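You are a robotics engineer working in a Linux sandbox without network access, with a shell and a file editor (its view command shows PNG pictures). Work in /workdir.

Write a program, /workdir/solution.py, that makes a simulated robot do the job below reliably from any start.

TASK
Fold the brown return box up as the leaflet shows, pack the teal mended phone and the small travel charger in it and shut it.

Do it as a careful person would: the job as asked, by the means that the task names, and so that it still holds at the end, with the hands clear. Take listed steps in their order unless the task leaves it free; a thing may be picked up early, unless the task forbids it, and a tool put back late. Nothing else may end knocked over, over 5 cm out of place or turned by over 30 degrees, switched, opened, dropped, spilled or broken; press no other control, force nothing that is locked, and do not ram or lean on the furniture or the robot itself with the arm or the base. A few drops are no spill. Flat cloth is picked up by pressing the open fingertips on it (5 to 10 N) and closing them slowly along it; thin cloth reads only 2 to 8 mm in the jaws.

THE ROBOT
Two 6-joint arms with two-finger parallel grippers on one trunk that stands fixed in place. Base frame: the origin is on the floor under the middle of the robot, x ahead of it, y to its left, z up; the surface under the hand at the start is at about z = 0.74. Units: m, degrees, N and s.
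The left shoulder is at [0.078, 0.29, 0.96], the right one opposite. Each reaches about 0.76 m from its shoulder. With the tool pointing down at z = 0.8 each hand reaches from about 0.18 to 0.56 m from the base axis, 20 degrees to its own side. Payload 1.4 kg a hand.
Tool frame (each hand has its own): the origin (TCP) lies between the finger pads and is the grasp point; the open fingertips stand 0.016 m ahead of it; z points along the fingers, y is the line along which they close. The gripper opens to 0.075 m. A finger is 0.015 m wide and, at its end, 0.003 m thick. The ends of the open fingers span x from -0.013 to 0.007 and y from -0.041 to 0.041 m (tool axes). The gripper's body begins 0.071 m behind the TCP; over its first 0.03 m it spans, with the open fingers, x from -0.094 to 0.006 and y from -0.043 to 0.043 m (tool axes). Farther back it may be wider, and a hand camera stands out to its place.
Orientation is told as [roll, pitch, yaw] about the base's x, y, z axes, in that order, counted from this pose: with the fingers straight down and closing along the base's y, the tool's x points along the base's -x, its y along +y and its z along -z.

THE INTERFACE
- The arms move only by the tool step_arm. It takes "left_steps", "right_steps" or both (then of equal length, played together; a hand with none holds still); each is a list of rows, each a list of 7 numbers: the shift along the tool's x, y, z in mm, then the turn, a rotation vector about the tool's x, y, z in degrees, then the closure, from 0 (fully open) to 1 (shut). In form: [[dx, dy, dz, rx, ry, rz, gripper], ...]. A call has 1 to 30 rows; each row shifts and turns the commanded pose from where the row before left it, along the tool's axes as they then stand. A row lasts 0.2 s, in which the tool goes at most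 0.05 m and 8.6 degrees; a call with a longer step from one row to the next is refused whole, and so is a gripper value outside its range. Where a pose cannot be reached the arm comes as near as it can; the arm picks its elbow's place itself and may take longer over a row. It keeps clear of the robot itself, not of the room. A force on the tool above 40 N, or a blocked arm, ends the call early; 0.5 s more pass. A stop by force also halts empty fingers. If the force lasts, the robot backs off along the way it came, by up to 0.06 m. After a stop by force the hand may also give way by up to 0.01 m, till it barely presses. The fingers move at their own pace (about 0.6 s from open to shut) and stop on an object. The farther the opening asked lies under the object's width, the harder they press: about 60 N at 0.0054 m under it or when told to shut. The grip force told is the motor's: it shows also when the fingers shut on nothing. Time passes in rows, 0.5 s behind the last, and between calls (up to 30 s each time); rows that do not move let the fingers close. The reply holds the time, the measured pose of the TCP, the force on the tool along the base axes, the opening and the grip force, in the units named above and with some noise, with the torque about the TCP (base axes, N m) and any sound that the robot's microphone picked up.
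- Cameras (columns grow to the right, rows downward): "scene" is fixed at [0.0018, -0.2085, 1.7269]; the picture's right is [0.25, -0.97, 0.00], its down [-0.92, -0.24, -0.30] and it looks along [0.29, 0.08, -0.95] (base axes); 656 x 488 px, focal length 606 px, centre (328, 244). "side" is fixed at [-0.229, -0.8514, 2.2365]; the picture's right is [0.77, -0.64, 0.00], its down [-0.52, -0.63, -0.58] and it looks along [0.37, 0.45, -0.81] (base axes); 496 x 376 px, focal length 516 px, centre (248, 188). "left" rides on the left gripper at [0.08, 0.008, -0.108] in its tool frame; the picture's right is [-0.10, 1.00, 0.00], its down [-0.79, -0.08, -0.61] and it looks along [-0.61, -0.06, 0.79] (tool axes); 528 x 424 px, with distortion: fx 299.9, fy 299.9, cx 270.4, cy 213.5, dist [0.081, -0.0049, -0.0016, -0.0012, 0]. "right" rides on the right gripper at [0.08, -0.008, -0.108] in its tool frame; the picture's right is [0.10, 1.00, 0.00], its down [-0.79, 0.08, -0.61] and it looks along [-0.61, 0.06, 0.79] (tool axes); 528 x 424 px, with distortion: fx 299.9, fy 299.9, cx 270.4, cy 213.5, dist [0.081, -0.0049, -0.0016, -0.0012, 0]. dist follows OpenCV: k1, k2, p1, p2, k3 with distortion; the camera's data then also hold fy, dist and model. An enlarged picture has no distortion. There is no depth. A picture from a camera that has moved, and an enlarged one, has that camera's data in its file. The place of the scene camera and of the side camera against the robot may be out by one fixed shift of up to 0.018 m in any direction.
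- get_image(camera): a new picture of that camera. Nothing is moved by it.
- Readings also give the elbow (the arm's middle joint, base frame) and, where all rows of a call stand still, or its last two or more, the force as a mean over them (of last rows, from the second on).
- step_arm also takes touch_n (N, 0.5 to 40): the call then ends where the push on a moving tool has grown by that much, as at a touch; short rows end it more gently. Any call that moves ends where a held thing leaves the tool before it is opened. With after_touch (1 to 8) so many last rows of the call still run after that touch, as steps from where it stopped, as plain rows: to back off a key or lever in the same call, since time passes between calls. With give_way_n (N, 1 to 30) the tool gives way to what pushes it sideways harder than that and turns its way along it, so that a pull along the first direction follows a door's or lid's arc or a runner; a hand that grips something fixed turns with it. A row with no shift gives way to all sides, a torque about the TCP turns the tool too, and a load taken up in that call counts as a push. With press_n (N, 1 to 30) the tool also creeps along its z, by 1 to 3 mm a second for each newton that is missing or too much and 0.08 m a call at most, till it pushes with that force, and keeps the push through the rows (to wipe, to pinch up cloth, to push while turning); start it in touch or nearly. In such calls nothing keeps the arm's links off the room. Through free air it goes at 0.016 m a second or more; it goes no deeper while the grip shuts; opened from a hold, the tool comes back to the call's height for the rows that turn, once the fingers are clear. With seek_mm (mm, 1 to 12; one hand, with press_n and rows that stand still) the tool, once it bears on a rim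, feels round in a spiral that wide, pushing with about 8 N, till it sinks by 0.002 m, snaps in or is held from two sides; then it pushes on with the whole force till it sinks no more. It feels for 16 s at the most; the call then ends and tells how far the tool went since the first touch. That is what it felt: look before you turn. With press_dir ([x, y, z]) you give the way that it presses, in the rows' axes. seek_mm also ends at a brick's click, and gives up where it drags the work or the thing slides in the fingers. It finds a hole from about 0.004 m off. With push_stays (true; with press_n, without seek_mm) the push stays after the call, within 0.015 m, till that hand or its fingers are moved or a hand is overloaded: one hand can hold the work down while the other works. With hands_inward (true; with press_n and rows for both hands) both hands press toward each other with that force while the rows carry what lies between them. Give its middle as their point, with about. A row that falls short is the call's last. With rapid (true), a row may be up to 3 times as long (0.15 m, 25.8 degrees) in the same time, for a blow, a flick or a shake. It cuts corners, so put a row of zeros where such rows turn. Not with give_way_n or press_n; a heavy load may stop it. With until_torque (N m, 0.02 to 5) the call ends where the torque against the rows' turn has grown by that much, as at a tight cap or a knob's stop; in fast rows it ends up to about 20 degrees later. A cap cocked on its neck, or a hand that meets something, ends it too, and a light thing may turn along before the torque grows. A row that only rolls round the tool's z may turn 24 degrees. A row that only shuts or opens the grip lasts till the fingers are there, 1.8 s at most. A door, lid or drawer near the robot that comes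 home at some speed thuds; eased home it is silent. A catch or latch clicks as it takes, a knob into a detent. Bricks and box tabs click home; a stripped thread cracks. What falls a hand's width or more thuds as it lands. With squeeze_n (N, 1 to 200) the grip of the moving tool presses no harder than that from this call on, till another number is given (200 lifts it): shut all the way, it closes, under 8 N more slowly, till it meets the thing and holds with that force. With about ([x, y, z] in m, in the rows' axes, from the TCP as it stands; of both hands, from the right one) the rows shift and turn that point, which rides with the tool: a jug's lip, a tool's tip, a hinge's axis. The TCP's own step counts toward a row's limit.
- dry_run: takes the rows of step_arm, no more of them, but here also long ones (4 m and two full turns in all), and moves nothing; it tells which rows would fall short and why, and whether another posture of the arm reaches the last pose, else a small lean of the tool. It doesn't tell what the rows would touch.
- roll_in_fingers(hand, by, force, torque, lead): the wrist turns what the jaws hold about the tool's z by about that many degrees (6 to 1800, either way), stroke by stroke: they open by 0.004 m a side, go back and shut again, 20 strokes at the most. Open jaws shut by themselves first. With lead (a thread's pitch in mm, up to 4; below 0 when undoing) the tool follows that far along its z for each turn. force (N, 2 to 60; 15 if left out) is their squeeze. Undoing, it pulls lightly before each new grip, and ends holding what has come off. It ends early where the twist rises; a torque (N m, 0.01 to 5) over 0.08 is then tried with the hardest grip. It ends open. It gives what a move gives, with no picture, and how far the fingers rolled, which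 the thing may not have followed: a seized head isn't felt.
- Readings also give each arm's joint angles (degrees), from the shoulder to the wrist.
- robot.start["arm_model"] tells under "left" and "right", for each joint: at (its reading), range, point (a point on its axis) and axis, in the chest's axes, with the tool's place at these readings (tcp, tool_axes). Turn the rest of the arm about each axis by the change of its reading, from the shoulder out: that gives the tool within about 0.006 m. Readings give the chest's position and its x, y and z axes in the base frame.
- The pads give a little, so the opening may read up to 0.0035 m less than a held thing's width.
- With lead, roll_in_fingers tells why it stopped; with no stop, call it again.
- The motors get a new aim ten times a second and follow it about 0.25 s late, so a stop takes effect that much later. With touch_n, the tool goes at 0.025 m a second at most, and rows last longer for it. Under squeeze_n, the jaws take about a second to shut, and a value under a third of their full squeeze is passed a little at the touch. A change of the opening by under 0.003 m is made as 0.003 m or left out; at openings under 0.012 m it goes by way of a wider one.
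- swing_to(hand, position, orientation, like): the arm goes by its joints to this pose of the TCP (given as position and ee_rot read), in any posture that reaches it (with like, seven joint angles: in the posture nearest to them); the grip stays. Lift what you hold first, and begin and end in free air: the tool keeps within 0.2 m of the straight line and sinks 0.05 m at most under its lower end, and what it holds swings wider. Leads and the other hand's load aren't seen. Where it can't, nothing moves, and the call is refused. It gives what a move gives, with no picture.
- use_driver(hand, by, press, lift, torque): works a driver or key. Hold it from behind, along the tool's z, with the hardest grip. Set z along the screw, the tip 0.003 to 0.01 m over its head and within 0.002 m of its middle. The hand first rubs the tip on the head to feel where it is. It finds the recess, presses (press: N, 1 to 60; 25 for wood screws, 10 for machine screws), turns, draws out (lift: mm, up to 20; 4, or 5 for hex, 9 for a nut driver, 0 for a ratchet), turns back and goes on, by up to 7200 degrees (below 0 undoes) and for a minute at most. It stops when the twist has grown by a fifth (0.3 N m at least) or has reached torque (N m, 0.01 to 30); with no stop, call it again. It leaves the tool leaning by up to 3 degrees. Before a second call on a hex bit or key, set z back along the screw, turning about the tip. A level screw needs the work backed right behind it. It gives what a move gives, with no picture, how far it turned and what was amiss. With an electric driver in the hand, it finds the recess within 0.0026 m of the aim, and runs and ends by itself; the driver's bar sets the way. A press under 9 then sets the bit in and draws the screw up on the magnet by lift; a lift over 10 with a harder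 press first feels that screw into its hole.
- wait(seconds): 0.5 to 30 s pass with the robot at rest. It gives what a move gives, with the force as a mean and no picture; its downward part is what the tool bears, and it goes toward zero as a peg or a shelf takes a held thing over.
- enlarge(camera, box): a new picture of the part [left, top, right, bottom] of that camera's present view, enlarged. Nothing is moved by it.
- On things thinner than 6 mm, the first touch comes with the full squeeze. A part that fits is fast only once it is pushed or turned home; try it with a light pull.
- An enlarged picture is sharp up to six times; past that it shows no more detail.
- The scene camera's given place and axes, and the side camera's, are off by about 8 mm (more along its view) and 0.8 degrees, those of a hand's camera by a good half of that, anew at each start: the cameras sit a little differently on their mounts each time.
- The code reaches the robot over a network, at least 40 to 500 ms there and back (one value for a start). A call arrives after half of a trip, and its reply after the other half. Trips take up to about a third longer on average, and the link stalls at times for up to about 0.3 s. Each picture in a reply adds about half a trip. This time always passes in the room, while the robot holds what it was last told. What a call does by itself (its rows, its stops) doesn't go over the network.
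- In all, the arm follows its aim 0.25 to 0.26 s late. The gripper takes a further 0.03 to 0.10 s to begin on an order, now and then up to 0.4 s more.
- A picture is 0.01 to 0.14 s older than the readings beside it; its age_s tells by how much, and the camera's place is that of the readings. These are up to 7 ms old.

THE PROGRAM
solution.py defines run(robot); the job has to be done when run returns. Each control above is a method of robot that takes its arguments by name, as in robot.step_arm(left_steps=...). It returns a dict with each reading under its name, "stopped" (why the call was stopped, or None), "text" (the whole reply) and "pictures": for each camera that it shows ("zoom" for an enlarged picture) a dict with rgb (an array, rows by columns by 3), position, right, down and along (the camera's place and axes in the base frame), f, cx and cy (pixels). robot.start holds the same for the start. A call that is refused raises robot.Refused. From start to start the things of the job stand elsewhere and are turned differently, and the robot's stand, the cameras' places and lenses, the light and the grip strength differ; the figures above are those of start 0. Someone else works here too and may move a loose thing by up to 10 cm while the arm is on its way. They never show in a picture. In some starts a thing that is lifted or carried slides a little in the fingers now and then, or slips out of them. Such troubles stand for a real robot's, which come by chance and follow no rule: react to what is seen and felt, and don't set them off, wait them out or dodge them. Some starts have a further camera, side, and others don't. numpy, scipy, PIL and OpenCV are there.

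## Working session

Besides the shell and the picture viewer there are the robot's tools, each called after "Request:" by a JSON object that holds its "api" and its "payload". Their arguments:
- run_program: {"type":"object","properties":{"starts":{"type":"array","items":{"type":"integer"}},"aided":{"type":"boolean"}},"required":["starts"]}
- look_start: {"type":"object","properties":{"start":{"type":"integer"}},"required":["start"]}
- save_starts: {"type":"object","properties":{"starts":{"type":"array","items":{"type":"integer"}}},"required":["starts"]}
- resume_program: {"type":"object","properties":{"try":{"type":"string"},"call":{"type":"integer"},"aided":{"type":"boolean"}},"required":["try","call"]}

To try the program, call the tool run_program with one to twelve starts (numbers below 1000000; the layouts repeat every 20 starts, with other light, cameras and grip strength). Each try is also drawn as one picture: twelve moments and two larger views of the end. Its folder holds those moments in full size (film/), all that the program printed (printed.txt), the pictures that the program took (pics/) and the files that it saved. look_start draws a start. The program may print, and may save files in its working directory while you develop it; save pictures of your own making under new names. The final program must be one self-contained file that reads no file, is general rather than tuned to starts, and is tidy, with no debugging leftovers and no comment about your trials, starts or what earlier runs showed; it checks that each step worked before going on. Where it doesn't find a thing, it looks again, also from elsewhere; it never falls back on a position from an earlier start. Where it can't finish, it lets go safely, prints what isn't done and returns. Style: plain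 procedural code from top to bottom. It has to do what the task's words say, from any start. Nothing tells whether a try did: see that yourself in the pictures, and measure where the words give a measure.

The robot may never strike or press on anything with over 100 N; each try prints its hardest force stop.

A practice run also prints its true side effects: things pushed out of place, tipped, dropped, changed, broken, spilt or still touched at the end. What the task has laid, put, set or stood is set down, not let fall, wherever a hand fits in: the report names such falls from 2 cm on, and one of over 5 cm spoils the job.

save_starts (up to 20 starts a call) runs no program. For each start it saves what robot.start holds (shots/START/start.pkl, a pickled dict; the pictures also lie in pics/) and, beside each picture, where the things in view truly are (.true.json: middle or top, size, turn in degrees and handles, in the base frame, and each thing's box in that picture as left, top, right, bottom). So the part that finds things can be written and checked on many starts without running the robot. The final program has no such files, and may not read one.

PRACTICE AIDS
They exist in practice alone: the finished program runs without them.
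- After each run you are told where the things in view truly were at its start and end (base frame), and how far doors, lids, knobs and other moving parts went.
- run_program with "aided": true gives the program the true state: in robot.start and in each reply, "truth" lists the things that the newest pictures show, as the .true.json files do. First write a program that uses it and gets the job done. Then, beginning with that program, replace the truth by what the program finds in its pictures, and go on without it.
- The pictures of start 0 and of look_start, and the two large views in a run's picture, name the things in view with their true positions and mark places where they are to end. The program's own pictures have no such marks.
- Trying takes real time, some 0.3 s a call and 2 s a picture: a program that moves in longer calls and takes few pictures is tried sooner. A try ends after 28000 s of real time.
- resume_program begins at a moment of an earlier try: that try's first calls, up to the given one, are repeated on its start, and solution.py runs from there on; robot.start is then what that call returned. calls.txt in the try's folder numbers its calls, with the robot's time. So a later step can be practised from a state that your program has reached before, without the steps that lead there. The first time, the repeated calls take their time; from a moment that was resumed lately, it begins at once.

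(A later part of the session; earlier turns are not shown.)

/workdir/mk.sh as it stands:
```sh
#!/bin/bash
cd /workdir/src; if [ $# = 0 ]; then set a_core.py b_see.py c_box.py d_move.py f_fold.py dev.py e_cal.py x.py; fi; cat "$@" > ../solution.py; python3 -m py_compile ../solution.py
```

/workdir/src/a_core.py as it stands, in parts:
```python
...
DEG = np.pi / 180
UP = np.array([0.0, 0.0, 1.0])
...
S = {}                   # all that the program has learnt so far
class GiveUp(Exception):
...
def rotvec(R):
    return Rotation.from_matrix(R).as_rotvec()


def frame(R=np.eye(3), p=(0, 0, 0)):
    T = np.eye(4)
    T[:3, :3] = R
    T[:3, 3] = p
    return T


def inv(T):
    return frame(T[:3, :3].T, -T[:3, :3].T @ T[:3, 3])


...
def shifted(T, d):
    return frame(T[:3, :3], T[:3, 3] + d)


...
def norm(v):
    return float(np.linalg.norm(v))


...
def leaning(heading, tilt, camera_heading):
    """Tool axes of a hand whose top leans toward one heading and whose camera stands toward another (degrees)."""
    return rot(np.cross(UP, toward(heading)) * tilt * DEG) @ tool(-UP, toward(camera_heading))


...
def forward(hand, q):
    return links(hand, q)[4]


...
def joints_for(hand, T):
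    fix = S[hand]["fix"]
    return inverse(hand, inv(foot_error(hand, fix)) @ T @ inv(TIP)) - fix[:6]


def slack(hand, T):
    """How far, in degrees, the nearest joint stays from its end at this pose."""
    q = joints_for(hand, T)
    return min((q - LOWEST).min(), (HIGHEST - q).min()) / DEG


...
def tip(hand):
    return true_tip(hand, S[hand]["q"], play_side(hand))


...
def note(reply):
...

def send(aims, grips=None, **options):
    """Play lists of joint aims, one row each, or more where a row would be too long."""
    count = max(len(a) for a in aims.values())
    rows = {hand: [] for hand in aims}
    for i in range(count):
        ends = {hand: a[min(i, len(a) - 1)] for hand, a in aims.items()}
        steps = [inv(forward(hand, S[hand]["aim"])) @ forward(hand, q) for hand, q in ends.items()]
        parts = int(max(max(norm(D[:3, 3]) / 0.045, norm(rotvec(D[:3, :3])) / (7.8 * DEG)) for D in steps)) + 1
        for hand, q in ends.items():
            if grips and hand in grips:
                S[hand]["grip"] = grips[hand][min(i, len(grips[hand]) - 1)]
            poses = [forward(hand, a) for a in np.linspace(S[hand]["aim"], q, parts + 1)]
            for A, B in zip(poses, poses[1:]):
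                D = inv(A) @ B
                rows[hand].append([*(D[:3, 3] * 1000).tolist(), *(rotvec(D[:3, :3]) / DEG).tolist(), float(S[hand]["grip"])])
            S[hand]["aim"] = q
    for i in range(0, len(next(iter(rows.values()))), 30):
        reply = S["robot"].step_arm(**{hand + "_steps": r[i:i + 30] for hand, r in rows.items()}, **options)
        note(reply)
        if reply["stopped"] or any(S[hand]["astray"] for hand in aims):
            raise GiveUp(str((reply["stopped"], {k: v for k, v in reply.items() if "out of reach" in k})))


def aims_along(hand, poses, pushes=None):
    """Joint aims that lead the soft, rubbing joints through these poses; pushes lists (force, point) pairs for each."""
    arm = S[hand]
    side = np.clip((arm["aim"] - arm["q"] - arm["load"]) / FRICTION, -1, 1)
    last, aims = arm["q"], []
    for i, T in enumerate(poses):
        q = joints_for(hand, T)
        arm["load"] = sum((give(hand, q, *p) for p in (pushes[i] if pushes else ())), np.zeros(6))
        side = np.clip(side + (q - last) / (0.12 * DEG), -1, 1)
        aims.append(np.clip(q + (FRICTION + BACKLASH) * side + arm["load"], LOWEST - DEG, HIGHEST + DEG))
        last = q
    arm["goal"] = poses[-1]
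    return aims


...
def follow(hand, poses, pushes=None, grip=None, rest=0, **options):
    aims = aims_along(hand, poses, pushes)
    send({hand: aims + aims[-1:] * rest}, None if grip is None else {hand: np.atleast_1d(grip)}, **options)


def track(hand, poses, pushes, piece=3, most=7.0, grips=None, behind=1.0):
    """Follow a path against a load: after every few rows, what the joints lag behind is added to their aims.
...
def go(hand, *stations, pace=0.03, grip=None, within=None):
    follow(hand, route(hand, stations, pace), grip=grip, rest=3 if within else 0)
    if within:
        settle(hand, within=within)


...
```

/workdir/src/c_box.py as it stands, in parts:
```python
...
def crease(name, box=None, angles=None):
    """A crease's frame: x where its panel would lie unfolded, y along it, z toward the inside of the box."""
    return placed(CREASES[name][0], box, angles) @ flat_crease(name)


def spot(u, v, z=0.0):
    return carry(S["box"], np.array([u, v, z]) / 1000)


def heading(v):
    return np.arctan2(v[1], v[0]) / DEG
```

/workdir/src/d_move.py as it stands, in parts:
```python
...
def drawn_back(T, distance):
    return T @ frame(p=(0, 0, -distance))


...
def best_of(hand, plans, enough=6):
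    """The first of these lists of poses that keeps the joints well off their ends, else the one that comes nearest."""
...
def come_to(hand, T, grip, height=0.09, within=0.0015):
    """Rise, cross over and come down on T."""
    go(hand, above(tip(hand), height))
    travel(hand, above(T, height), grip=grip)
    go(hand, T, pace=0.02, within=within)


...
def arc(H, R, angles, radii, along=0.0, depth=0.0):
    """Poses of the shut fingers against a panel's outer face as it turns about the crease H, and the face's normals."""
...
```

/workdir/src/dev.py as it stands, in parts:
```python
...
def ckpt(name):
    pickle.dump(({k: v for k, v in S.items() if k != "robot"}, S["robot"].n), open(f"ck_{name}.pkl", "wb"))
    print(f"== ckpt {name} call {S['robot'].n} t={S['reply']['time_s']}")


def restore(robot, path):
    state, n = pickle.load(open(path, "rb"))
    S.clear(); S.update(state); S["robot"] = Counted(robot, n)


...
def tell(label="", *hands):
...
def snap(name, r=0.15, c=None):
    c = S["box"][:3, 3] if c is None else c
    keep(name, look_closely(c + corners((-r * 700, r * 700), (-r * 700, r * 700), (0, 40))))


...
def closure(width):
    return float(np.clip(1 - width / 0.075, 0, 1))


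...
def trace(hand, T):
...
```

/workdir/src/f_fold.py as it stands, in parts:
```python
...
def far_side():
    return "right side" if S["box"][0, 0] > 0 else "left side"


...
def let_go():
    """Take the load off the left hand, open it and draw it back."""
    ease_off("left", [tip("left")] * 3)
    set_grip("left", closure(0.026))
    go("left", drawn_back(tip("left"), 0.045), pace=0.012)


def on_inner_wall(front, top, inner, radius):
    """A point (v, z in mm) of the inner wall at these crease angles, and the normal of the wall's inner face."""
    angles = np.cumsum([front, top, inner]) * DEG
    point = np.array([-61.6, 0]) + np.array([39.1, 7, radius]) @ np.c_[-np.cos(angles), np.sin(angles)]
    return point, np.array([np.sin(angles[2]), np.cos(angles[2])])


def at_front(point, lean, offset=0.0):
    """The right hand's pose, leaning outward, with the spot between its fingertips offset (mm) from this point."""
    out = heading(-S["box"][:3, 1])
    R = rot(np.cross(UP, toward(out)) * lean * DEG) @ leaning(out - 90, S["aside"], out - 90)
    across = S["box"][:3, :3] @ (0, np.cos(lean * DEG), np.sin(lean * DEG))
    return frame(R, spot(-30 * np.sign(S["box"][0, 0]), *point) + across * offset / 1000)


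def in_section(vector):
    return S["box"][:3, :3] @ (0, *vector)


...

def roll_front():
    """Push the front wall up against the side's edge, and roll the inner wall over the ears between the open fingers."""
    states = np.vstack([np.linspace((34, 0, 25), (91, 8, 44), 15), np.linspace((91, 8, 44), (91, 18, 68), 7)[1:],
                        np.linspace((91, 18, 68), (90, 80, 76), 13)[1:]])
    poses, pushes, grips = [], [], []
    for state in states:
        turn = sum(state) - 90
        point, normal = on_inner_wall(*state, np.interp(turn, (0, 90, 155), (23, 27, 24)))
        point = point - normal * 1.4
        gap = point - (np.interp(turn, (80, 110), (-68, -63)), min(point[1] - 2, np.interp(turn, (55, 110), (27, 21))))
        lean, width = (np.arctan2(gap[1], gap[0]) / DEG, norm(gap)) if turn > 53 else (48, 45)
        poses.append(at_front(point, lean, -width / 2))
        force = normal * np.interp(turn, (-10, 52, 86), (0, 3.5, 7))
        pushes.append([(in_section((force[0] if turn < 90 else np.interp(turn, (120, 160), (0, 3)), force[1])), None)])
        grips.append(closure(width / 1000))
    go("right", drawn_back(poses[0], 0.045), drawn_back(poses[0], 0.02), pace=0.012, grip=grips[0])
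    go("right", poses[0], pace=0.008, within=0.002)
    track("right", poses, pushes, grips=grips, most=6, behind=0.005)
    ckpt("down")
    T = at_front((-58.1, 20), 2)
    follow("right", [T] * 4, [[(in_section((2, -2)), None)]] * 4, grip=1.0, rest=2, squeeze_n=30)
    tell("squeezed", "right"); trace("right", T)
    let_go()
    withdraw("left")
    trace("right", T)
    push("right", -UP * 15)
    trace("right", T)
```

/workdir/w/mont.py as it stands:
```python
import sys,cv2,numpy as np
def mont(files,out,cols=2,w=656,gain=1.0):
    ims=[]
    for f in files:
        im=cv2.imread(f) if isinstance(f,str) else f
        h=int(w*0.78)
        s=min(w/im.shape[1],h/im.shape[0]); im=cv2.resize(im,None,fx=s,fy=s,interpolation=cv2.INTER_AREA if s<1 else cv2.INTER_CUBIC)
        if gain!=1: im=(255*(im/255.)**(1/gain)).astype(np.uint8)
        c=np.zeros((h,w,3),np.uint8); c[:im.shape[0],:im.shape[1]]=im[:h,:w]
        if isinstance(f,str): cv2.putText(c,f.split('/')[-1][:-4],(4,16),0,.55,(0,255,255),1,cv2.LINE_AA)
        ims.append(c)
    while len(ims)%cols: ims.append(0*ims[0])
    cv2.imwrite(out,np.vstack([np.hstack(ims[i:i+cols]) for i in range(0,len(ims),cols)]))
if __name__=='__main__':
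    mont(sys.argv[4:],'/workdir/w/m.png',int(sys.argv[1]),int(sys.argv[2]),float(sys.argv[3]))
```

Request:
{"api": "resume_program", "payload": {"try": "037_start6", "call": 293, "aided": true}}

```text
start 6: the program ran to its end; ended at 472 s after 27 calls; force stops 0; side effects: return box inner is still touched; return box right side is still touched; picture: runs/039_start6/film.png
truly, at the start (base frame, m): brown return box middle [0.405, 0.143, 0.747], turned -92.0 degrees; teal mended phone middle [0.484, -0.181, 0.754], turned -107.0 degrees; brown return box inside top [0.407, 0.143, 0.749], turned -92.0 degrees; small travel charger middle [0.29, -0.237, 0.757], turned 96.0 degrees; brown return box left front ear middle [0.327, 0.247, 0.747], turned to -0.0 degrees (shut 90.0, open 0.0); brown return box left side middle [0.409, 0.244, 0.747], turned to -0.0 degrees (shut 90.0, open 0.0); brown return box inner wall middle [0.278, 0.148, 0.747], turned to 0.0 degrees (shut 90.0, open 0.0); brown return box left back ear middle [0.489, 0.241, 0.747], turned to 0.0 degrees (shut 90.0, open 0.0); brown return box wall top middle [0.301, 0.147, 0.747], turned to 0.0 degrees (shut 90.0, open 0.0); brown return box front wall middle [0.324, 0.146, 0.747], turned to -0.0 degrees (shut 90.0, open 0.0)
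truly, at the end (base frame, m): brown return box middle [0.344, 0.143, 0.747], turned 2.0 degrees; teal mended phone middle [0.484, -0.181, 0.754], turned -107.0 degrees; brown return box inside top [0.344, 0.145, 0.749], turned 2.0 degrees; small travel charger middle [0.29, -0.237, 0.757], turned 96.0 degrees; brown return box wall top middle [0.346, 0.083, 0.79], turned to 9.4 degrees (shut 90.0, open 0.0); brown return box right back ear middle [0.401, 0.207, 0.767], turned to 78.9 degrees (shut 90.0, open 0.0); brown return box right side middle [0.425, 0.146, 0.767], turned to 89.8 degrees (shut 90.0, open 0.0); brown return box inner wall middle [0.345, 0.102, 0.792], turned to 84.2 degrees (shut 90.0, open 0.0); brown return box left front ear middle [0.282, 0.088, 0.772], turned to 103.5 degrees (shut 90.0, open 0.0); brown return box front wall middle [0.346, 0.082, 0.767], turned to 91.0 degrees (shut 90.0, open 0.0); brown return box left side middle [0.257, 0.14, 0.766], turned to 74.3 degrees (shut 90.0, open 0.0); brown return box right front ear middle [0.403, 0.088, 0.767], turned to 93.7 degrees (shut 90.0, open 0.0); brown return box back wall middle [0.341, 0.224, 0.747], turned to -0.0 degrees (shut 90.0, open 0.0); brown return box right lid wing middle [0.429, 0.306, 0.747], turned to 0.1 degrees (shut 90.0, open 0.0); brown return box left back ear middle [0.271, 0.213, 0.771], turned to 50.4 degrees (shut 90.0, open 0.0); brown return box lid middle [0.338, 0.3, 0.747], turned to -0.1 degrees (shut 90.0, open 0.0)
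truly, parts that move: brown return box left front ear turns from 90 (shut) to 0 (open) degrees: -0 at the start, -0 to 103.5 on the way, 103.5 at the end; brown return box left side turns from 90 (shut) to 0 (open) degrees: -0 at the start, -0 to 74.3 on the way, 74.3 at the end; brown return box inner wall turns from 90 (shut) to 0 (open) degrees: 0 at the start, 0 to 84.2 on the way, 84.2 at the end; brown return box left back ear turns from 90 (shut) to 0 (open) degrees: 0 at the start, 0 to 50.4 on the way, 50.4 at the end; brown return box wall top turns from 90 (shut) to 0 (open) degrees: 0 at the start, 0 to 10.6 on the way, 9.4 at the end; brown return box front wall turns from 90 (shut) to 0 (open) degrees: -0 at the start, -0 to 91.1 on the way, 91 at the end; brown return box right back ear turns from 90 (shut) to 0 (open) degrees: 78.9 at the start, 78.9 to 78.9 on the way, 78.9 at the end; brown return box right side turns from 90 (shut) to 0 (open) degrees: 89.6 at the start, 89.6 to 89.8 on the way, 89.8 at the end
w52 [-29.  -58.1  48.1] [ 1.   0.3 -0.9] F [ 0.2 -1.7  3. ] Rside 90, top 10, inner 55, Lfront ear 97, front 91, Lside 67, Rfront ear 90
w52 [-28.4 -57.3  48.5] [ 1.6 -1.6  2.7] F [-0.6 -4.4  7. ] Rside 90, top 10, inner 60, Lfront ear 99, front 91, Rfront ear 97, Lside 67
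== ckpt level call 304 t=456.9
8 w52 [-27.6 -57.6  47.5] [ 2.4 -1.9  1.7] F [ 0.3 -0.1  4.9] Rside 90, top 11, inner 62, Lfront ear 99, front 91, Lside 68, Rfront ear 90
11 w52 [-28.5 -58.6  46.6] [ 1.5 -2.9  0.8] F [0.6 0.2 5.2] Rside 90, top 10, inner 64, Lfront ear 99, front 90, Lside 68, Rfront ear 90
14 w52 [-29.6 -60.5  45.6] [ 0.4 -4.7 -0.1] F [1.5 0.3 5.9] Rside 90, top 10, inner 66, Lfront ear 99, front 90, Lside 68, Rfront ear 90
17 w52 [-29.7 -62.   43.1] [ 0.3 -6.3 -2.6] F [0.7 0.2 8. ] Rside 90, top 10, inner 69, Lfront ear 100, front 90, Lside 69, Rfront ear 90
20 w52 [-29.7 -61.4  40.2] [ 0.3 -5.6 -5.6] F [ 0.9  1.1 12.2] top 10, Rside 90, inner 74, Lfront ear 102, front 91, Lside 70, Rfront ear 90
23 w52 [-29.9 -62.1  37.3] [ 0.1 -6.3 -8.4] F [ 1.2  0.8 14.8] top 9, Rside 90, inner 78, Lfront ear 103, front 91, Lside 72, Rfront ear 91
23 w52 [-29.9 -62.1  34.9] [  0.1  -6.4 -10.8] F [ 1.2  0.9 14.8] top 9, Rside 90, inner 82, Lfront ear 103, front 91, Lside 73, Rfront ear 93
23 w52 [-28.9 -62.7  33.7] [  1.1  -7.  -12. ] F [ 1.9  2.  15. ] top 9, Rside 90, inner 84, Lfront ear 103, front 91, Lside 74, Rfront ear 94
== ckpt pressed call 320 t=471.7
```

```bash
cd /workdir && cat > src/x.py <<'EOF'


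def run(robot):
    restore(robot, "/workdir/runs/039_start6/ck_pressed.pkl")
    S["watch"] = ["front", "top", "inner", "side"]
    T0 = tip("right")
    for h in (0, 0, 3, -3, 3, -3, 3, -3, 3, -3, 3, -3, 0, 0):
        T = tip("right")
        follow("right", [T] * 3, [[(-UP * 24 + in_section((h * 1.5, 0)), None)]] * 3, rest=2)
        print(h, end=" "); trace("right", T0)
    ckpt("pressed")
EOF
./mk.sh
```

```text
(no output)
```

Request:
{"api": "resume_program", "payload": {"try": "039_start6", "call": 320, "aided": true}}

```text
start 6: the program crashed; ended at 475 s after 3 calls; force stops 0; side effects: return box inner is still touched; return box right side is still touched; picture: runs/040_start6/film.png
truly, at the start (base frame, m): brown return box middle [0.405, 0.143, 0.747], turned -92.0 degrees; teal mended phone middle [0.484, -0.181, 0.754], turned -107.0 degrees; brown return box inside top [0.407, 0.143, 0.749], turned -92.0 degrees; small travel charger middle [0.29, -0.237, 0.757], turned 96.0 degrees; brown return box left front ear middle [0.327, 0.247, 0.747], turned to -0.0 degrees (shut 90.0, open 0.0); brown return box left side middle [0.409, 0.244, 0.747], turned to -0.0 degrees (shut 90.0, open 0.0); brown return box inner wall middle [0.278, 0.148, 0.747], turned to 0.0 degrees (shut 90.0, open 0.0); brown return box left back ear middle [0.489, 0.241, 0.747], turned to 0.0 degrees (shut 90.0, open 0.0); brown return box wall top middle [0.301, 0.147, 0.747], turned to 0.0 degrees (shut 90.0, open 0.0); brown return box front wall middle [0.324, 0.146, 0.747], turned to -0.0 degrees (shut 90.0, open 0.0)
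truly, at the end (base frame, m): brown return box middle [0.344, 0.143, 0.747], turned 2.0 degrees; teal mended phone middle [0.484, -0.181, 0.754], turned -107.0 degrees; brown return box inside top [0.344, 0.145, 0.749], turned 2.0 degrees; small travel charger middle [0.29, -0.237, 0.757], turned 96.0 degrees; brown return box wall top middle [0.346, 0.083, 0.79], turned to 9.7 degrees (shut 90.0, open 0.0); brown return box right back ear middle [0.401, 0.207, 0.767], turned to 78.9 degrees (shut 90.0, open 0.0); brown return box right side middle [0.425, 0.146, 0.767], turned to 89.7 degrees (shut 90.0, open 0.0); brown return box left front ear middle [0.283, 0.088, 0.772], turned to 104.0 degrees (shut 90.0, open 0.0); brown return box inner wall middle [0.345, 0.103, 0.79], turned to 87.7 degrees (shut 90.0, open 0.0); brown return box front wall middle [0.346, 0.082, 0.767], turned to 91.2 degrees (shut 90.0, open 0.0); brown return box left side middle [0.258, 0.14, 0.766], turned to 76.4 degrees (shut 90.0, open 0.0); brown return box right front ear middle [0.404, 0.091, 0.767], turned to 99.6 degrees (shut 90.0, open 0.0); brown return box back wall middle [0.341, 0.224, 0.747], turned to -0.0 degrees (shut 90.0, open 0.0); brown return box right lid wing middle [0.429, 0.306, 0.747], turned to 0.1 degrees (shut 90.0, open 0.0); brown return box left back ear middle [0.272, 0.213, 0.77], turned to 50.4 degrees (shut 90.0, open 0.0); brown return box lid middle [0.338, 0.3, 0.747], turned to -0.1 degrees (shut 90.0, open 0.0)
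truly, parts that move: brown return box left front ear turns from 90 (shut) to 0 (open) degrees: -0 at the start, -0 to 104 on the way, 104 at the end; brown return box left side turns from 90 (shut) to 0 (open) degrees: -0 at the start, -0 to 76.4 on the way, 76.4 at the end; brown return box inner wall turns from 90 (shut) to 0 (open) degrees: 0 at the start, 0 to 87.7 on the way, 87.7 at the end; brown return box left back ear turns from 90 (shut) to 0 (open) degrees: 0 at the start, 0 to 50.4 on the way, 50.4 at the end; brown return box wall top turns from 90 (shut) to 0 (open) degrees: 0 at the start, 0 to 10.6 on the way, 9.7 at the end; brown return box front wall turns from 90 (shut) to 0 (open) degrees: -0 at the start, -0 to 91.2 on the way, 91.2 at the end; brown return box right back ear turns from 90 (shut) to 0 (open) degrees: 78.9 at the start, 78.9 to 78.9 on the way, 78.9 at the end; brown return box right side turns from 90 (shut) to 0 (open) degrees: 89.6 at the start, 89.6 to 89.8 on the way, 89.7 at the end
0 w52 [-30.7 -61.9  31.9] [-1.7  0.8 -1.9] F [ 1.9  1.1 14.8] top 10, Rside 90, inner 86, Lfront ear 104, front 91, Lside 76, Rfront ear 99
Traceback (most recent call last):
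  File "solution.py", line 1273, in run
    follow("right", [T] * 3, [[(-UP * 24 + in_section((h * 1.5, 0)), None)]] * 3, rest=2)
    ~~~~~~^^^^^^^^^^^^^^^^^^^^^^^^^^^^^^^^^^^^^^^^^^^^^^^^^^^^^^^^^^^^^^^^^^^^^^^^^^^^^^^
  File "solution.py", line 260, in follow
    send({hand: aims + aims[-1:] * rest}, None if grip is None else {hand: np.atleast_1d(grip)}, **options)
    ~~~~^^^^^^^^^^^^^^^^^^^^^^^^^^^^^^^^^^^^^^^^^^^^^^^^^^^^^^^^^^^^^^^^^^^^^^^^^^^^^^^^^^^^^^^^^^^^^^^^^^^
  File "solution.py", line 226, in send
    raise GiveUp(str((reply["stopped"], {k: v for k, v in reply.items() if "out of reach" in k})))
<run_path>.GiveUp: (None, {'right hand out of reach, approached as far as the arm can': "row 1 (row 1: the arm would meet the robot's body; short by 0.004 m and 0.0 degrees)"})
```

```bash
cd /workdir && cat >> src/f_fold.py <<'EOF'


def push_side(name, along=0.035):
    """Push a side upright from outside with the left hand's shut fingers."""
    H = crease(name)
    back = heading(S["box"][:3, 1])
    sense = np.sign(H[:3, 1] @ S["box"][:3, 1])
    angles = np.r_[np.arange(50, 93, 6), 92, 92]
    poses = best_of("left", (arc(H, leaning(back, lean, camera), angles, 0.029, sense * along, 0.012)[0]
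                             for lean in (25, 15, 5) for camera in (back, back + 20, back + 45, back + 90)))
    come_to("left", poses[0], 1.0, 0.075, 0.003)
    follow("left", poses, [[(-H[:3, 0] * np.interp(a, (65, 92), (0, 6)), None)] for a in angles], rest=2)
EOF
cat > src/x.py <<'EOF'


def run(robot):
    restore(robot, "/workdir/runs/039_start6/ck_level.pkl")
    S["watch"] = ["front", "top", "inner", "side"]
    T0 = tip("right")
    T = shifted(T0, -UP * 0.006)
    follow("right", [T] * 4, [[(-UP * f + in_section((2, 0)), None)] for f in (9, 12, 15, 17)], rest=2)
    trace("right", T0)
    let_go()
    trace("right", T0)
    push_side("left side")
    trace("right", T0); tell("pushed", "left")
    snap("pushed", .2)
    ckpt("pushed")
    trace("right", T0)
    trace("right", T0)
EOF
./mk.sh
```

```text
(no output)
```

Request:
{"api": "resume_program", "payload": {"try": "039_start6", "call": 304, "aided": true}}

```text
start 6: the program ran to its end; ended at 473 s after 15 calls; force stops 0; side effects: return box roll is still touched; return box left side is still touched; parcel work board is still touched; picture: runs/041_start6/film.png
truly, at the start (base frame, m): brown return box middle [0.405, 0.143, 0.747], turned -92.0 degrees; teal mended phone middle [0.484, -0.181, 0.754], turned -107.0 degrees; brown return box inside top [0.407, 0.143, 0.749], turned -92.0 degrees; small travel charger middle [0.29, -0.237, 0.757], turned 96.0 degrees; brown return box left front ear middle [0.327, 0.247, 0.747], turned to -0.0 degrees (shut 90.0, open 0.0); brown return box left side middle [0.409, 0.244, 0.747], turned to -0.0 degrees (shut 90.0, open 0.0); brown return box inner wall middle [0.278, 0.148, 0.747], turned to 0.0 degrees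 (shut 90.0, open 0.0); brown return box left back ear middle [0.489, 0.241, 0.747], turned to 0.0 degrees (shut 90.0, open 0.0); brown return box wall top middle [0.301, 0.147, 0.747], turned to 0.0 degrees (shut 90.0, open 0.0); brown return box front wall middle [0.324, 0.146, 0.747], turned to -0.0 degrees (shut 90.0, open 0.0)
truly, at the end (base frame, m): brown return box middle [0.346, 0.142, 0.747], turned 1.0 degrees; teal mended phone middle [0.484, -0.181, 0.754], turned -107.0 degrees; brown return box inside top [0.346, 0.144, 0.749], turned 1.0 degrees; small travel charger middle [0.29, -0.237, 0.757], turned 96.0 degrees; brown return box wall top middle [0.346, 0.083, 0.79], turned to 11.4 degrees (shut 90.0, open 0.0); brown return box inner wall middle [0.346, 0.101, 0.785], turned to 100.1 degrees (shut 90.0, open 0.0); brown return box left front ear middle [0.289, 0.091, 0.766], turned to 108.5 degrees (shut 90.0, open 0.0); brown return box front wall middle [0.346, 0.081, 0.767], turned to 91.6 degrees (shut 90.0, open 0.0); brown return box left back ear middle [0.282, 0.214, 0.766], turned to 50.4 degrees (shut 90.0, open 0.0); brown return box left side middle [0.265, 0.142, 0.767], turned to 92.5 degrees (shut 90.0, open 0.0); brown return box right front ear middle [0.406, 0.092, 0.768], turned to 108.9 degrees (shut 90.0, open 0.0); brown return box back wall middle [0.345, 0.224, 0.747], turned to -0.1 degrees (shut 90.0, open 0.0); brown return box left lid wing middle [0.253, 0.301, 0.747], turned to 1.3 degrees (shut 90.0, open 0.0); brown return box right side middle [0.429, 0.143, 0.767], turned to 85.9 degrees (shut 90.0, open 0.0); brown return box right back ear middle [0.406, 0.205, 0.768], turned to 78.9 degrees (shut 90.0, open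 0.0); brown return box lid middle [0.344, 0.3, 0.747], turned to -0.2 degrees (shut 90.0, open 0.0)
truly, parts that move: brown return box left front ear turns from 90 (shut) to 0 (open) degrees: -0 at the start, -0 to 108.5 on the way, 108.5 at the end; brown return box left side turns from 90 (shut) to 0 (open) degrees: -0 at the start, -0 to 92.5 on the way, 92.5 at the end; brown return box inner wall turns from 90 (shut) to 0 (open) degrees: 0 at the start, 0 to 100.1 on the way, 100.1 at the end; brown return box left back ear turns from 90 (shut) to 0 (open) degrees: 0 at the start, 0 to 50.4 on the way, 50.4 at the end; brown return box wall top turns from 90 (shut) to 0 (open) degrees: 0 at the start, 0 to 11.8 on the way, 11.4 at the end; brown return box front wall turns from 90 (shut) to 0 (open) degrees: -0 at the start, -0 to 92.1 on the way, 91.6 at the end; brown return box right back ear turns from 90 (shut) to 0 (open) degrees: 78.9 at the start, 78.9 to 78.9 on the way, 78.9 at the end; brown return box right side turns from 90 (shut) to 0 (open) degrees: 89.6 at the start, 85.4 to 89.7 on the way, 85.9 at the end
w52 [-28.1 -56.5  40.7] [ 0.3  0.8 -7.7] F [ 0.3 -4.3 19. ] top 11, Rside 90, inner 69, Lfront ear 103, front 92, Rfront ear 117, Lside 69
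w52 [-28.3 -56.   34.4] [  0.1   1.3 -14.1] F [-1.  -2.2 16.4] top 12, inner 79, Lfront ear 106, front 92, Rside 89, Lside 74, Rfront ear 117
w52 [-27.8 -57.8  24.2] [  0.6  -0.5 -24.3] F [ 1.7  0.7 10.9] top 11, inner 99, Lfront ear 108, front 92, Lside 92, Rfront ear 109, Rside 86
pushed ltip [-82.9  32.9  26.7] w 0.0 F [-7.8  1.1  0.8] box [0.346, 0.142, 0.747] 1.0 tilt 0 | top 11, inner 99, Lfront ear 108, front 92, Lback ear 50, Lside 92, Rfront ear 109, Lwing 1, Rside 86, Rback ear 79 
== ckpt pushed call 317 t=472.4
w52 [-27.8 -57.8  24.2] [  0.6  -0.5 -24.3] F [ 1.7  0.7 10.9] top 11, inner 100, Lfront ear 108, front 92, Lside 92, Rfront ear 109, Rside 86
w52 [-27.8 -57.8  24.2] [  0.6  -0.5 -24.3] F [ 1.7  0.7 10.9] top 11, inner 100, Lfront ear 108, front 92, Lside 92, Rfront ear 109, Rside 86
```

```bash
cd /workdir && R=runs/041_start6; ls $R | head -20; python3 w/mont.py 2 700 1.3 $R/p_pushed.png $R/p_319_tr.png
```

```text
calls.txt
ck_pushed.pkl
film
film.png
p_306_tr.pkl
p_306_tr.png
p_310_tr.pkl
p_310_tr.png
p_316_tr.pkl
p_316_tr.png
p_318_tr.pkl
p_318_tr.png
p_319_tr.pkl
p_319_tr.png
p_pushed.pkl
p_pushed.png
pics
printed.txt
solution.py
```

View /workdir/w/m.png

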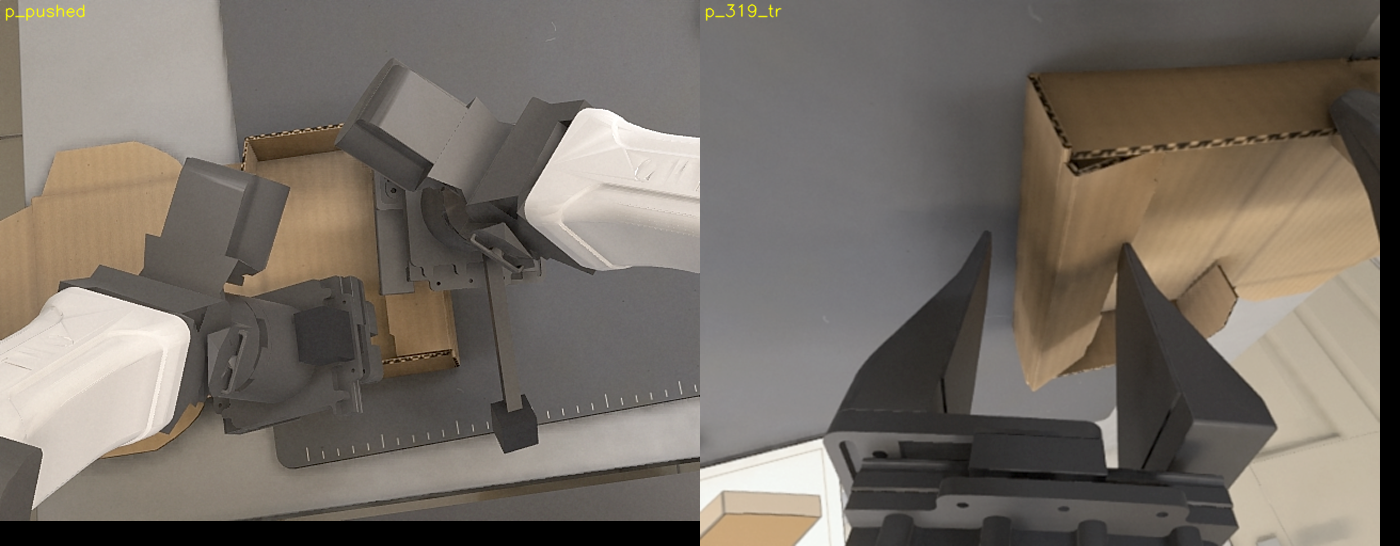

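```bash
cd /workdir && cat > src/x.py <<'EOF'


def run(robot):
    restore(robot, "/workdir/runs/041_start6/ck_pushed.pkl")
    S["watch"] = ["front", "top", "inner", "side"]
    S["trace"] = "right"
    states = np.linspace((91, 11, 100), (91, 25, 118), 10)[1:]
    poses, pushes, grips = [], [], []
    for state in states:
        slope = sum(state) - 180
        point, normal = on_inner_wall(*state, 28)
        point = point - normal * 1.4
        lean, width = np.interp(slope, (20, 45), (15, 0)), np.interp(slope, (20, 54), (52, 24))
        poses.append(at_front(point, lean, -width / 2))
        pushes.append([(-UP * 9, None)])
        grips.append(closure(width / 1000))
    track("right", poses, pushes, grips=grips, most=5)
    ckpt("sloped")
    T = at_front((-58.1, 17), 0)
    for g in (0.02, 0.015, 0.0):
        follow("right", [T] * 3, [[(-UP * 5, None)]] * 3, grip=closure(g), rest=2, squeeze_n=40)
        trace("right", T)
    ckpt("squeezed")
    trace("right", T)
    snap("sq", .15)
EOF
./mk.sh
```

```text
(no output)
```

Request:
{"api": "resume_program", "payload": {"try": "041_start6", "call": 317, "aided": true}}

```text
start 6: the program crashed; ended at 475 s after 1 calls; force stops 0; side effects: return box front is still touched; return box roll is still touched; return box inner is still touched; return box left side is still touched; picture: runs/042_start6/film.png
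truly, at the start (base frame, m): brown return box middle [0.405, 0.143, 0.747], turned -92.0 degrees; teal mended phone middle [0.484, -0.181, 0.754], turned -107.0 degrees; brown return box inside top [0.407, 0.143, 0.749], turned -92.0 degrees; small travel charger middle [0.29, -0.237, 0.757], turned 96.0 degrees; brown return box left front ear middle [0.327, 0.247, 0.747], turned to -0.0 degrees (shut 90.0, open 0.0); brown return box left side middle [0.409, 0.244, 0.747], turned to -0.0 degrees (shut 90.0, open 0.0); brown return box inner wall middle [0.278, 0.148, 0.747], turned to 0.0 degrees (shut 90.0, open 0.0); brown return box left back ear middle [0.489, 0.241, 0.747], turned to 0.0 degrees (shut 90.0, open 0.0); brown return box wall top middle [0.301, 0.147, 0.747], turned to 0.0 degrees (shut 90.0, open 0.0); brown return box front wall middle [0.324, 0.146, 0.747], turned to -0.0 degrees (shut 90.0, open 0.0)
truly, at the end (base frame, m): brown return box middle [0.356, 0.114, 0.748], turned -13.0 degrees; teal mended phone middle [0.484, -0.181, 0.754], turned -107.0 degrees; brown return box inside top [0.357, 0.116, 0.749], turned -13.0 degrees; small travel charger middle [0.29, -0.237, 0.757], turned 96.0 degrees; brown return box left front ear middle [0.288, 0.071, 0.766], turned to 92.2 degrees (shut 90.0, open 0.0); brown return box inner wall middle [0.346, 0.07, 0.782], turned to 119.3 degrees (shut 90.0, open 0.0); brown return box front wall middle [0.342, 0.054, 0.767], turned to 88.8 degrees (shut 90.0, open 0.0); brown return box wall top middle [0.342, 0.054, 0.79], turned to 6.2 degrees (shut 90.0, open 0.0); brown return box left back ear middle [0.311, 0.199, 0.766], turned to 50.5 degrees (shut 90.0, open 0.0); brown return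 box left side middle [0.278, 0.133, 0.767], turned to 92.3 degrees (shut 90.0, open 0.0); brown return box right front ear middle [0.402, 0.044, 0.77], turned to 89.3 degrees (shut 90.0, open 0.0); brown return box back wall middle [0.375, 0.194, 0.748], turned to -0.0 degrees (shut 90.0, open 0.0); brown return box left lid wing middle [0.304, 0.291, 0.748], turned to 1.3 degrees (shut 90.0, open 0.0); brown return box right side middle [0.438, 0.095, 0.767], turned to 82.3 degrees (shut 90.0, open 0.0); brown return box right back ear middle [0.431, 0.161, 0.77], turned to 78.8 degrees (shut 90.0, open 0.0); brown return box lid middle [0.392, 0.268, 0.747], turned to -0.3 degrees (shut 90.0, open 0.0)
truly, parts that move: brown return box left front ear turns from 90 (shut) to 0 (open) degrees: -0 at the start, -0 to 108.5 on the way, 92.2 at the end; brown return box left side turns from 90 (shut) to 0 (open) degrees: -0 at the start, -0 to 92.5 on the way, 92.3 at the end; brown return box inner wall turns from 90 (shut) to 0 (open) degrees: 0 at the start, 0 to 119.3 on the way, 119.3 at the end; brown return box left back ear turns from 90 (shut) to 0 (open) degrees: 0 at the start, 0 to 50.5 on the way, 50.5 at the end; brown return box wall top turns from 90 (shut) to 0 (open) degrees: 0 at the start, 0 to 11.8 on the way, 6.2 at the end; brown return box front wall turns from 90 (shut) to 0 (open) degrees: -0 at the start, -0 to 92.1 on the way, 88.8 at the end; brown return box right back ear turns from 90 (shut) to 0 (open) degrees: 78.9 at the start, 78.8 to 78.9 on the way, 78.8 at the end; brown return box right side turns from 90 (shut) to 0 (open) degrees: 89.7 at the start, 82.3 to 89.7 on the way, 82.3 at the end
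Traceback (most recent call last):
  File "solution.py", line 1293, in run
    track("right", poses, pushes, grips=grips, most=5)
    ~~~~~^^^^^^^^^^^^^^^^^^^^^^^^^^^^^^^^^^^^^^^^^^^^^
  File "solution.py", line 273, in track
    send({hand: [a + extra for a in part]}, None if grips is None else {hand: grips[i:i + piece][-len(part):]})
    ~~~~^^^^^^^^^^^^^^^^^^^^^^^^^^^^^^^^^^^^^^^^^^^^^^^^^^^^^^^^^^^^^^^^^^^^^^^^^^^^^^^^^^^^^^^^^^^^^^^^^^^^^^^
  File "solution.py", line 226, in send
    raise GiveUp(str((reply["stopped"], {k: v for k, v in reply.items() if "out of reach" in k})))
<run_path>.GiveUp: ('stopped in row 3 (right hand): the held thing left the tool; the commanded pose is now the measured one', {})
```

```bash
cd /workdir && python3 - <<'EOF'
import cv2, numpy as np
a=cv2.imread('runs/041_start6/film.png')[600:]; b=cv2.imread('runs/042_start6/film.png')[600:]
cv2.imwrite('w/m.png',np.vstack([a,b]))
EOF
cat runs/041_start6/calls.txt | tail -16 | cut -c1-150; ls runs/042_start6 runs/042_start6/pics
```

```text
304 457.1 s get_image
305 459.0 s step_arm
306 459.1 s get_image
307 460.4 s step_arm
308 461.8 s step_arm
309 463.2 s step_arm
310 463.4 s get_image
311 464.3 s step_arm
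312 466.4 s step_arm
313 468.4 s step_arm
314 469.3 s step_arm
315 472.4 s step_arm
316 472.5 s get_image
317 472.7 s enlarge
318 472.9 s get_image
319 473.1 s get_image
runs/042_start6:
calls.txt
film
film.png
pics
printed.txt
solution.py

runs/042_start6/pics:
371_zoom.json
371_zoom.png
```

View /workdir/w/m.png

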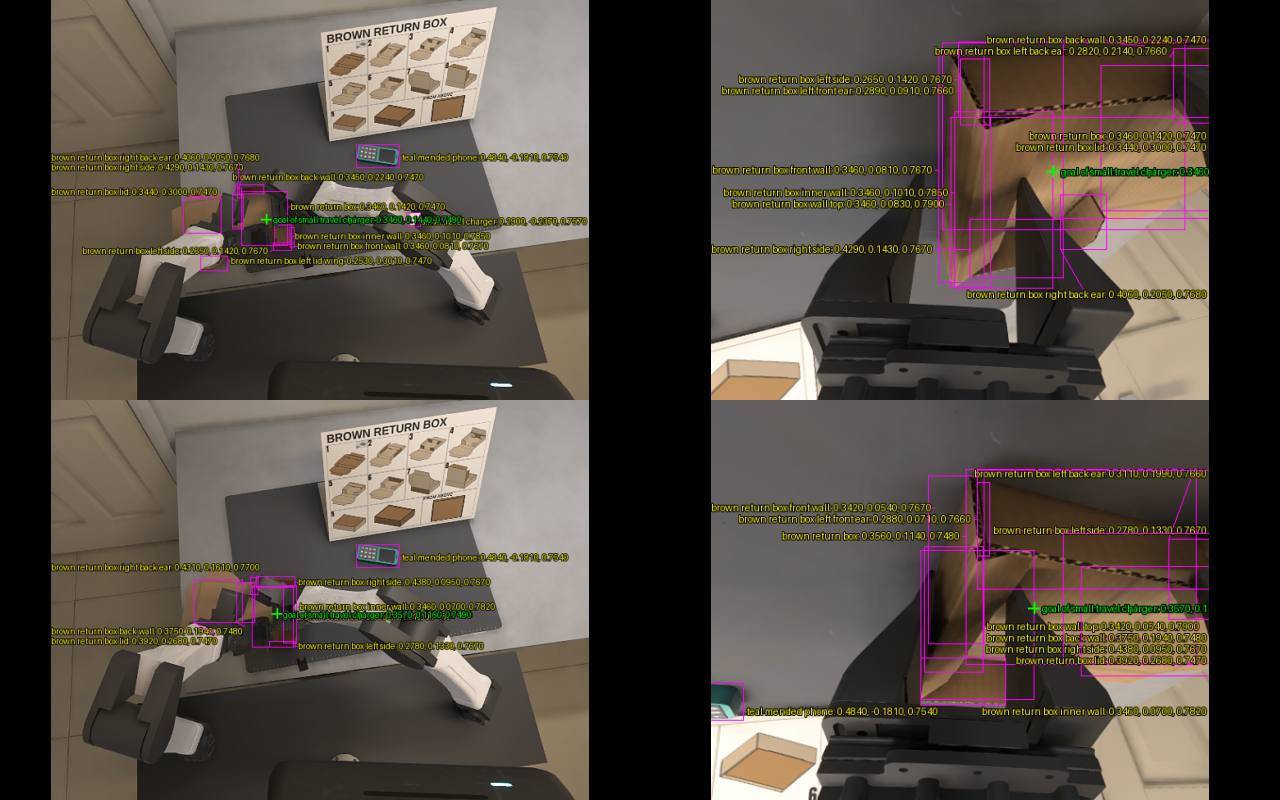

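```bash
cd /workdir && python3 - <<'EOF'
import re
s=open('src/a_core.py').read()
a=s.index('def send(aims'); b=s.index('def aims_along')
new='''def rows_between(hand, a, b, parts, grip):
    poses = [forward(hand, q) for q in np.linspace(a, b, parts + 1)]
    steps = [inv(A) @ B for A, B in zip(poses, poses[1:])]
    return [[*(D[:3, 3] * 1000).tolist(), *(rotvec(D[:3, :3]) / DEG).tolist(), float(grip)] for D in steps]


def send(aims, grips=None, **options):
    """Play lists of joint aims, one row each, or more where a row would be too long."""
    count = max(len(a) for a in aims.values())
    done = 0
    while done < count:
        rows, owner = {hand: [] for hand in aims}, []
        for i in range(done, count):
            ends = {hand: a[min(i, len(a) - 1)] for hand, a in aims.items()}
            steps = [inv(forward(hand, S[hand]["aim"])) @ forward(hand, q) for hand, q in ends.items()]
            parts = int(max(max(norm(D[:3, 3]) / 0.045, norm(rotvec(D[:3, :3])) / (7.8 * DEG)) for D in steps)) + 1
            if owner and len(owner) + parts > 30:
                break
            for hand, q in ends.items():
                if grips and hand in grips:
                    S[hand]["grip"] = grips[hand][min(i, len(grips[hand]) - 1)]
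                rows[hand] += rows_between(hand, S[hand]["aim"], q, parts, S[hand]["grip"])
                S[hand]["aim"] = q
            owner += [i] * parts
        reply = S["robot"].step_arm(**{hand + "_steps": r for hand, r in rows.items()}, **options)
        note(reply)
        done = owner[-1] + 1
        if reply["stopped"]:
            print("STOP", reply["stopped"])
            for hand in aims:
                S[hand]["aim"] = S[hand]["q"]
            if "left the tool" not in reply["stopped"]:
                raise GiveUp(reply["stopped"])
            done = owner[min(int(re.search(r"row (\\d+)", reply["stopped"])[1]), len(owner)) - 1]
        if any(S[hand]["astray"] for hand in aims):
            raise GiveUp(str({k: v for k, v in reply.items() if "out of reach" in k}))


'''
s=s[:a]+new+s[b:]
s=s.replace("import cv2\n","import re\n\nimport cv2\n",1)
open('src/a_core.py','w').write(s)
s=open('src/f_fold.py').read()
a=s.index('def roll_front'); b=s.index('def push_side')
new='''def astride(states, radii, leans, widths):
    """Poses of the right hand with its inner fingertip on the inner wall and the other outside the front wall."""
    poses = []
    for state, radius, lean, width in zip(states, radii, leans, widths):
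        point, normal = on_inner_wall(*state, radius)
        poses.append(at_front(point - normal * 1.4, lean, -width / 2))
    return poses, [closure(w / 1000) for w in widths]


def roll_front():
    """Push the front wall up against the side's edge, and roll the inner wall over the ears between the open fingers."""
    states = np.vstack([np.linspace((34, 0, 25), (90, 8, 44), 15), np.linspace((90, 8, 44), (91, 11, 70), 7)[1:]])
    turn = states.sum(1) - 90
    poses, grips = astride(states, np.interp(turn, (0, 80), (22, 24)), np.interp(turn, (20, 80), (48, 12)), np.full(len(turn), 44))
    pushes = [[(in_section(on_inner_wall(*state, 0)[1] * np.interp(t, (-10, 52, 80), (0, 4, 9))), None)] for state, t in zip(states, turn)]
    go("right", drawn_back(poses[0], 0.045), drawn_back(poses[0], 0.02), pace=0.012, grip=grips[0])
    go("right", poses[0], pace=0.008, within=0.002)
    track("right", poses, pushes, grips=grips, most=3)
    trace("right", poses[-1])
    follow("right", poses[-1:] * 3, [[(-UP * f + in_section((2, 0)), None)] for f in (11, 13, 14)], rest=2)
    trace("right", poses[-1])
    let_go()
    push_side("left side" if far_side() == "right side" else "right side")
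    trace("right", poses[-1])
    ckpt("pushed")


def close_front():
    states = np.linspace((91, 11, 85), (91, 22, 118), 10)[1:]
    slope = states.sum(1) - 180
    poses, grips = astride(states, np.full(len(slope), 24), np.interp(slope, (10, 45), (12, 0)), np.interp(slope, (10, 51), (42, 22)))
    track("right", poses, [[(-UP * 10, None)]] * len(poses), grips=grips, most=5)
    ckpt("sloped")
    T = at_front((-58.1, 19), 0)
    for g in (0.018, 0.014, 0.0):
        follow("right", [T] * 3, [[(-UP * 6, None)]] * 3, grip=closure(g), rest=2, squeeze_n=40)
        trace("right", T)
    ckpt("squeezed")


'''
s=s[:a]+new+s[b:]
open('src/f_fold.py','w').write(s)
EOF
cat > src/x.py <<'EOF'


def run(robot):
    restore(robot, "/workdir/runs/037_start6/ck_creased.pkl")
    S["watch"] = ["front", "top", "inner", "side"]
    roll_front()
    S["trace"] = "right"
    close_front()
    snap("sq", .15)
EOF
./mk.sh
```

```text
(no output)
```

Request:
{"api": "resume_program", "payload": {"try": "037_start6", "call": 293, "aided": true}}

```text
start 6: the program crashed; ended at 465 s after 18 calls; force stops 0; side effects: return box inner is still touched; picture: runs/043_start6/film.png
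truly, at the start (base frame, m): brown return box middle [0.405, 0.143, 0.747], turned -92.0 degrees; teal mended phone middle [0.484, -0.181, 0.754], turned -107.0 degrees; brown return box inside top [0.407, 0.143, 0.749], turned -92.0 degrees; small travel charger middle [0.29, -0.237, 0.757], turned 96.0 degrees; brown return box left front ear middle [0.327, 0.247, 0.747], turned to -0.0 degrees (shut 90.0, open 0.0); brown return box left side middle [0.409, 0.244, 0.747], turned to -0.0 degrees (shut 90.0, open 0.0); brown return box inner wall middle [0.278, 0.148, 0.747], turned to 0.0 degrees (shut 90.0, open 0.0); brown return box left back ear middle [0.489, 0.241, 0.747], turned to 0.0 degrees (shut 90.0, open 0.0); brown return box wall top middle [0.301, 0.147, 0.747], turned to 0.0 degrees (shut 90.0, open 0.0); brown return box front wall middle [0.324, 0.146, 0.747], turned to -0.0 degrees (shut 90.0, open 0.0)
truly, at the end (base frame, m): brown return box middle [0.344, 0.143, 0.747], turned 2.0 degrees; teal mended phone middle [0.484, -0.181, 0.754], turned -107.0 degrees; brown return box inside top [0.344, 0.145, 0.749], turned 2.0 degrees; small travel charger middle [0.29, -0.237, 0.757], turned 96.0 degrees; brown return box wall top middle [0.346, 0.084, 0.79], turned to 11.3 degrees (shut 90.0, open 0.0); brown return box inner wall middle [0.345, 0.104, 0.792], turned to 79.0 degrees (shut 90.0, open 0.0); brown return box left front ear middle [0.281, 0.089, 0.773], turned to 105.3 degrees (shut 90.0, open 0.0); brown return box front wall middle [0.346, 0.082, 0.767], turned to 91.8 degrees (shut 90.0, open 0.0); brown return box left side middle [0.257, 0.14, 0.766], turned to 73.3 degrees (shut 90.0, open 0.0); brown return box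 right back ear middle [0.402, 0.208, 0.767], turned to 78.9 degrees (shut 90.0, open 0.0); brown return box right front ear middle [0.405, 0.096, 0.767], turned to 112.4 degrees (shut 90.0, open 0.0); brown return box right side middle [0.426, 0.146, 0.767], turned to 88.6 degrees (shut 90.0, open 0.0); brown return box back wall middle [0.341, 0.225, 0.747], turned to -0.1 degrees (shut 90.0, open 0.0); brown return box left back ear middle [0.271, 0.213, 0.771], turned to 50.4 degrees (shut 90.0, open 0.0); brown return box lid middle [0.338, 0.301, 0.747], turned to -0.1 degrees (shut 90.0, open 0.0); brown return box right lid wing middle [0.429, 0.306, 0.747], turned to 0.1 degrees (shut 90.0, open 0.0)
truly, parts that move: brown return box left front ear turns from 90 (shut) to 0 (open) degrees: -0 at the start, -0 to 105.3 on the way, 105.3 at the end; brown return box left side turns from 90 (shut) to 0 (open) degrees: -0 at the start, -0 to 73.3 on the way, 73.3 at the end; brown return box inner wall turns from 90 (shut) to 0 (open) degrees: 0 at the start, 0 to 79 on the way, 79 at the end; brown return box left back ear turns from 90 (shut) to 0 (open) degrees: 0 at the start, 0 to 50.4 on the way, 50.4 at the end; brown return box wall top turns from 90 (shut) to 0 (open) degrees: 0 at the start, 0 to 11.9 on the way, 11.3 at the end; brown return box front wall turns from 90 (shut) to 0 (open) degrees: -0 at the start, -0 to 91.9 on the way, 91.8 at the end; brown return box right back ear turns from 90 (shut) to 0 (open) degrees: 78.9 at the start, 78.9 to 78.9 on the way, 78.9 at the end; brown return box right side turns from 90 (shut) to 0 (open) degrees: 89.6 at the start, 88.6 to 89.7 on the way, 88.6 at the end
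w46 [-29.  -58.7  49.1] [ 1.  -1.2  3. ] F [-0.1 -3.3 10. ] Rside 90, inner 61, top 10, Lfront ear 99, front 91, Lside 67, Rfront ear 93
w46 [-29.8 -56.7  44.6] [ 0.2  0.7 -1.5] F [-0.5 -3.3 14.2] Rside 90, top 12, inner 66, Lfront ear 102, front 92, Rfront ear 112, Lside 69
Traceback (most recent call last):
  File "solution.py", line 1310, in run
    roll_front()
    ~~~~~~~~~~^^
  File "solution.py", line 1136, in roll_front
    push_side("left side" if far_side() == "right side" else "right side")
    ~~~~~~~~~^^^^^^^^^^^^^^^^^^^^^^^^^^^^^^^^^^^^^^^^^^^^^^^^^^^^^^^^^^^^^
  File "solution.py", line 1162, in push_side
    come_to("left", poses[0], 1.0, 0.075, 0.003)
    ~~~~~~~^^^^^^^^^^^^^^^^^^^^^^^^^^^^^^^^^^^^^
  File "solution.py", line 794, in come_to
    travel(hand, above(T, height), grip=grip)
    ~~~~~~^^^^^^^^^^^^^^^^^^^^^^^^^^^^^^^^^^^
  File "solution.py", line 784, in travel
    follow(hand, poses, grip=grip)
    ~~~~~~^^^^^^^^^^^^^^^^^^^^^^^^
  File "solution.py", line 277, in follow
    send({hand: aims + aims[-1:] * rest}, None if grip is None else {hand: np.atleast_1d(grip)}, **options)
    ~~~~^^^^^^^^^^^^^^^^^^^^^^^^^^^^^^^^^^^^^^^^^^^^^^^^^^^^^^^^^^^^^^^^^^^^^^^^^^^^^^^^^^^^^^^^^^^^^^^^^^^
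  File "solution.py", line 243, in send
    raise GiveUp(str({k: v for k, v in reply.items() if "out of reach" in k}))
<run_path>.GiveUp: {'left hand out of reach, approached as far as the arm can': 'row 3 (row 3: the arm would meet the other arm; short by 0.025 m and 1.0 degrees)'}
```

```bash
cd /workdir && tail -5 runs/043_start6/calls.txt; cat > src/x.py <<'EOF'


def dry(hand, qs, start=None):
    poses = [forward(hand, q) for q in [S[hand]["aim"] if start is None else start] + list(qs)]
    rows = [[*(D[:3, 3] * 1000).tolist(), *(rotvec(D[:3, :3]) / DEG).tolist(), float(S[hand]["grip"])] for D in (inv(A) @ B for A, B in zip(poses, poses[1:]))]
    return S["robot"].dry_run(**{hand + "_steps": rows})


def run(robot):
    restore(robot, "/workdir/runs/041_start6/ck_pushed.pkl")
    T = tip("left")
    r = dry("left", [joints_for("left", shifted(T, UP * 0.03))])
    print({k: v for k, v in r.items() if k != "pictures"})
    r = dry("left", [joints_for("left", shifted(T, UP * 0.03 + np.array([0.02 * k, -0.01 * k, 0]))) for k in range(9)])
    print({k: v for k, v in r.items() if k != "pictures"})
    out = []
    rng = np.random.default_rng(0)
    t = time.time()
    for i in range(300):
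        while True:
            R = leaning(rng.uniform(0, 360), rng.uniform(0, 40), rng.uniform(60, 270))
            P = frame(R, spot(rng.uniform(-110, 110), rng.uniform(-30, 90), rng.uniform(10, 120)))
            if slack("left", P) > 3: break
        q = joints_for("left", P)
        r = dry("left", [q])
        out.append((q, r["text"]))
    print(time.time() - t)
    pickle.dump((out, S["right"]["aim"], S["right"]["q"], S["right"]["width"]), open("dry.pkl", "wb"))
EOF
./mk.sh
```

```text
307 460.3 s step_arm
308 461.7 s step_arm
309 463.2 s step_arm
310 464.0 s step_arm
311 465.3 s step_arm
```

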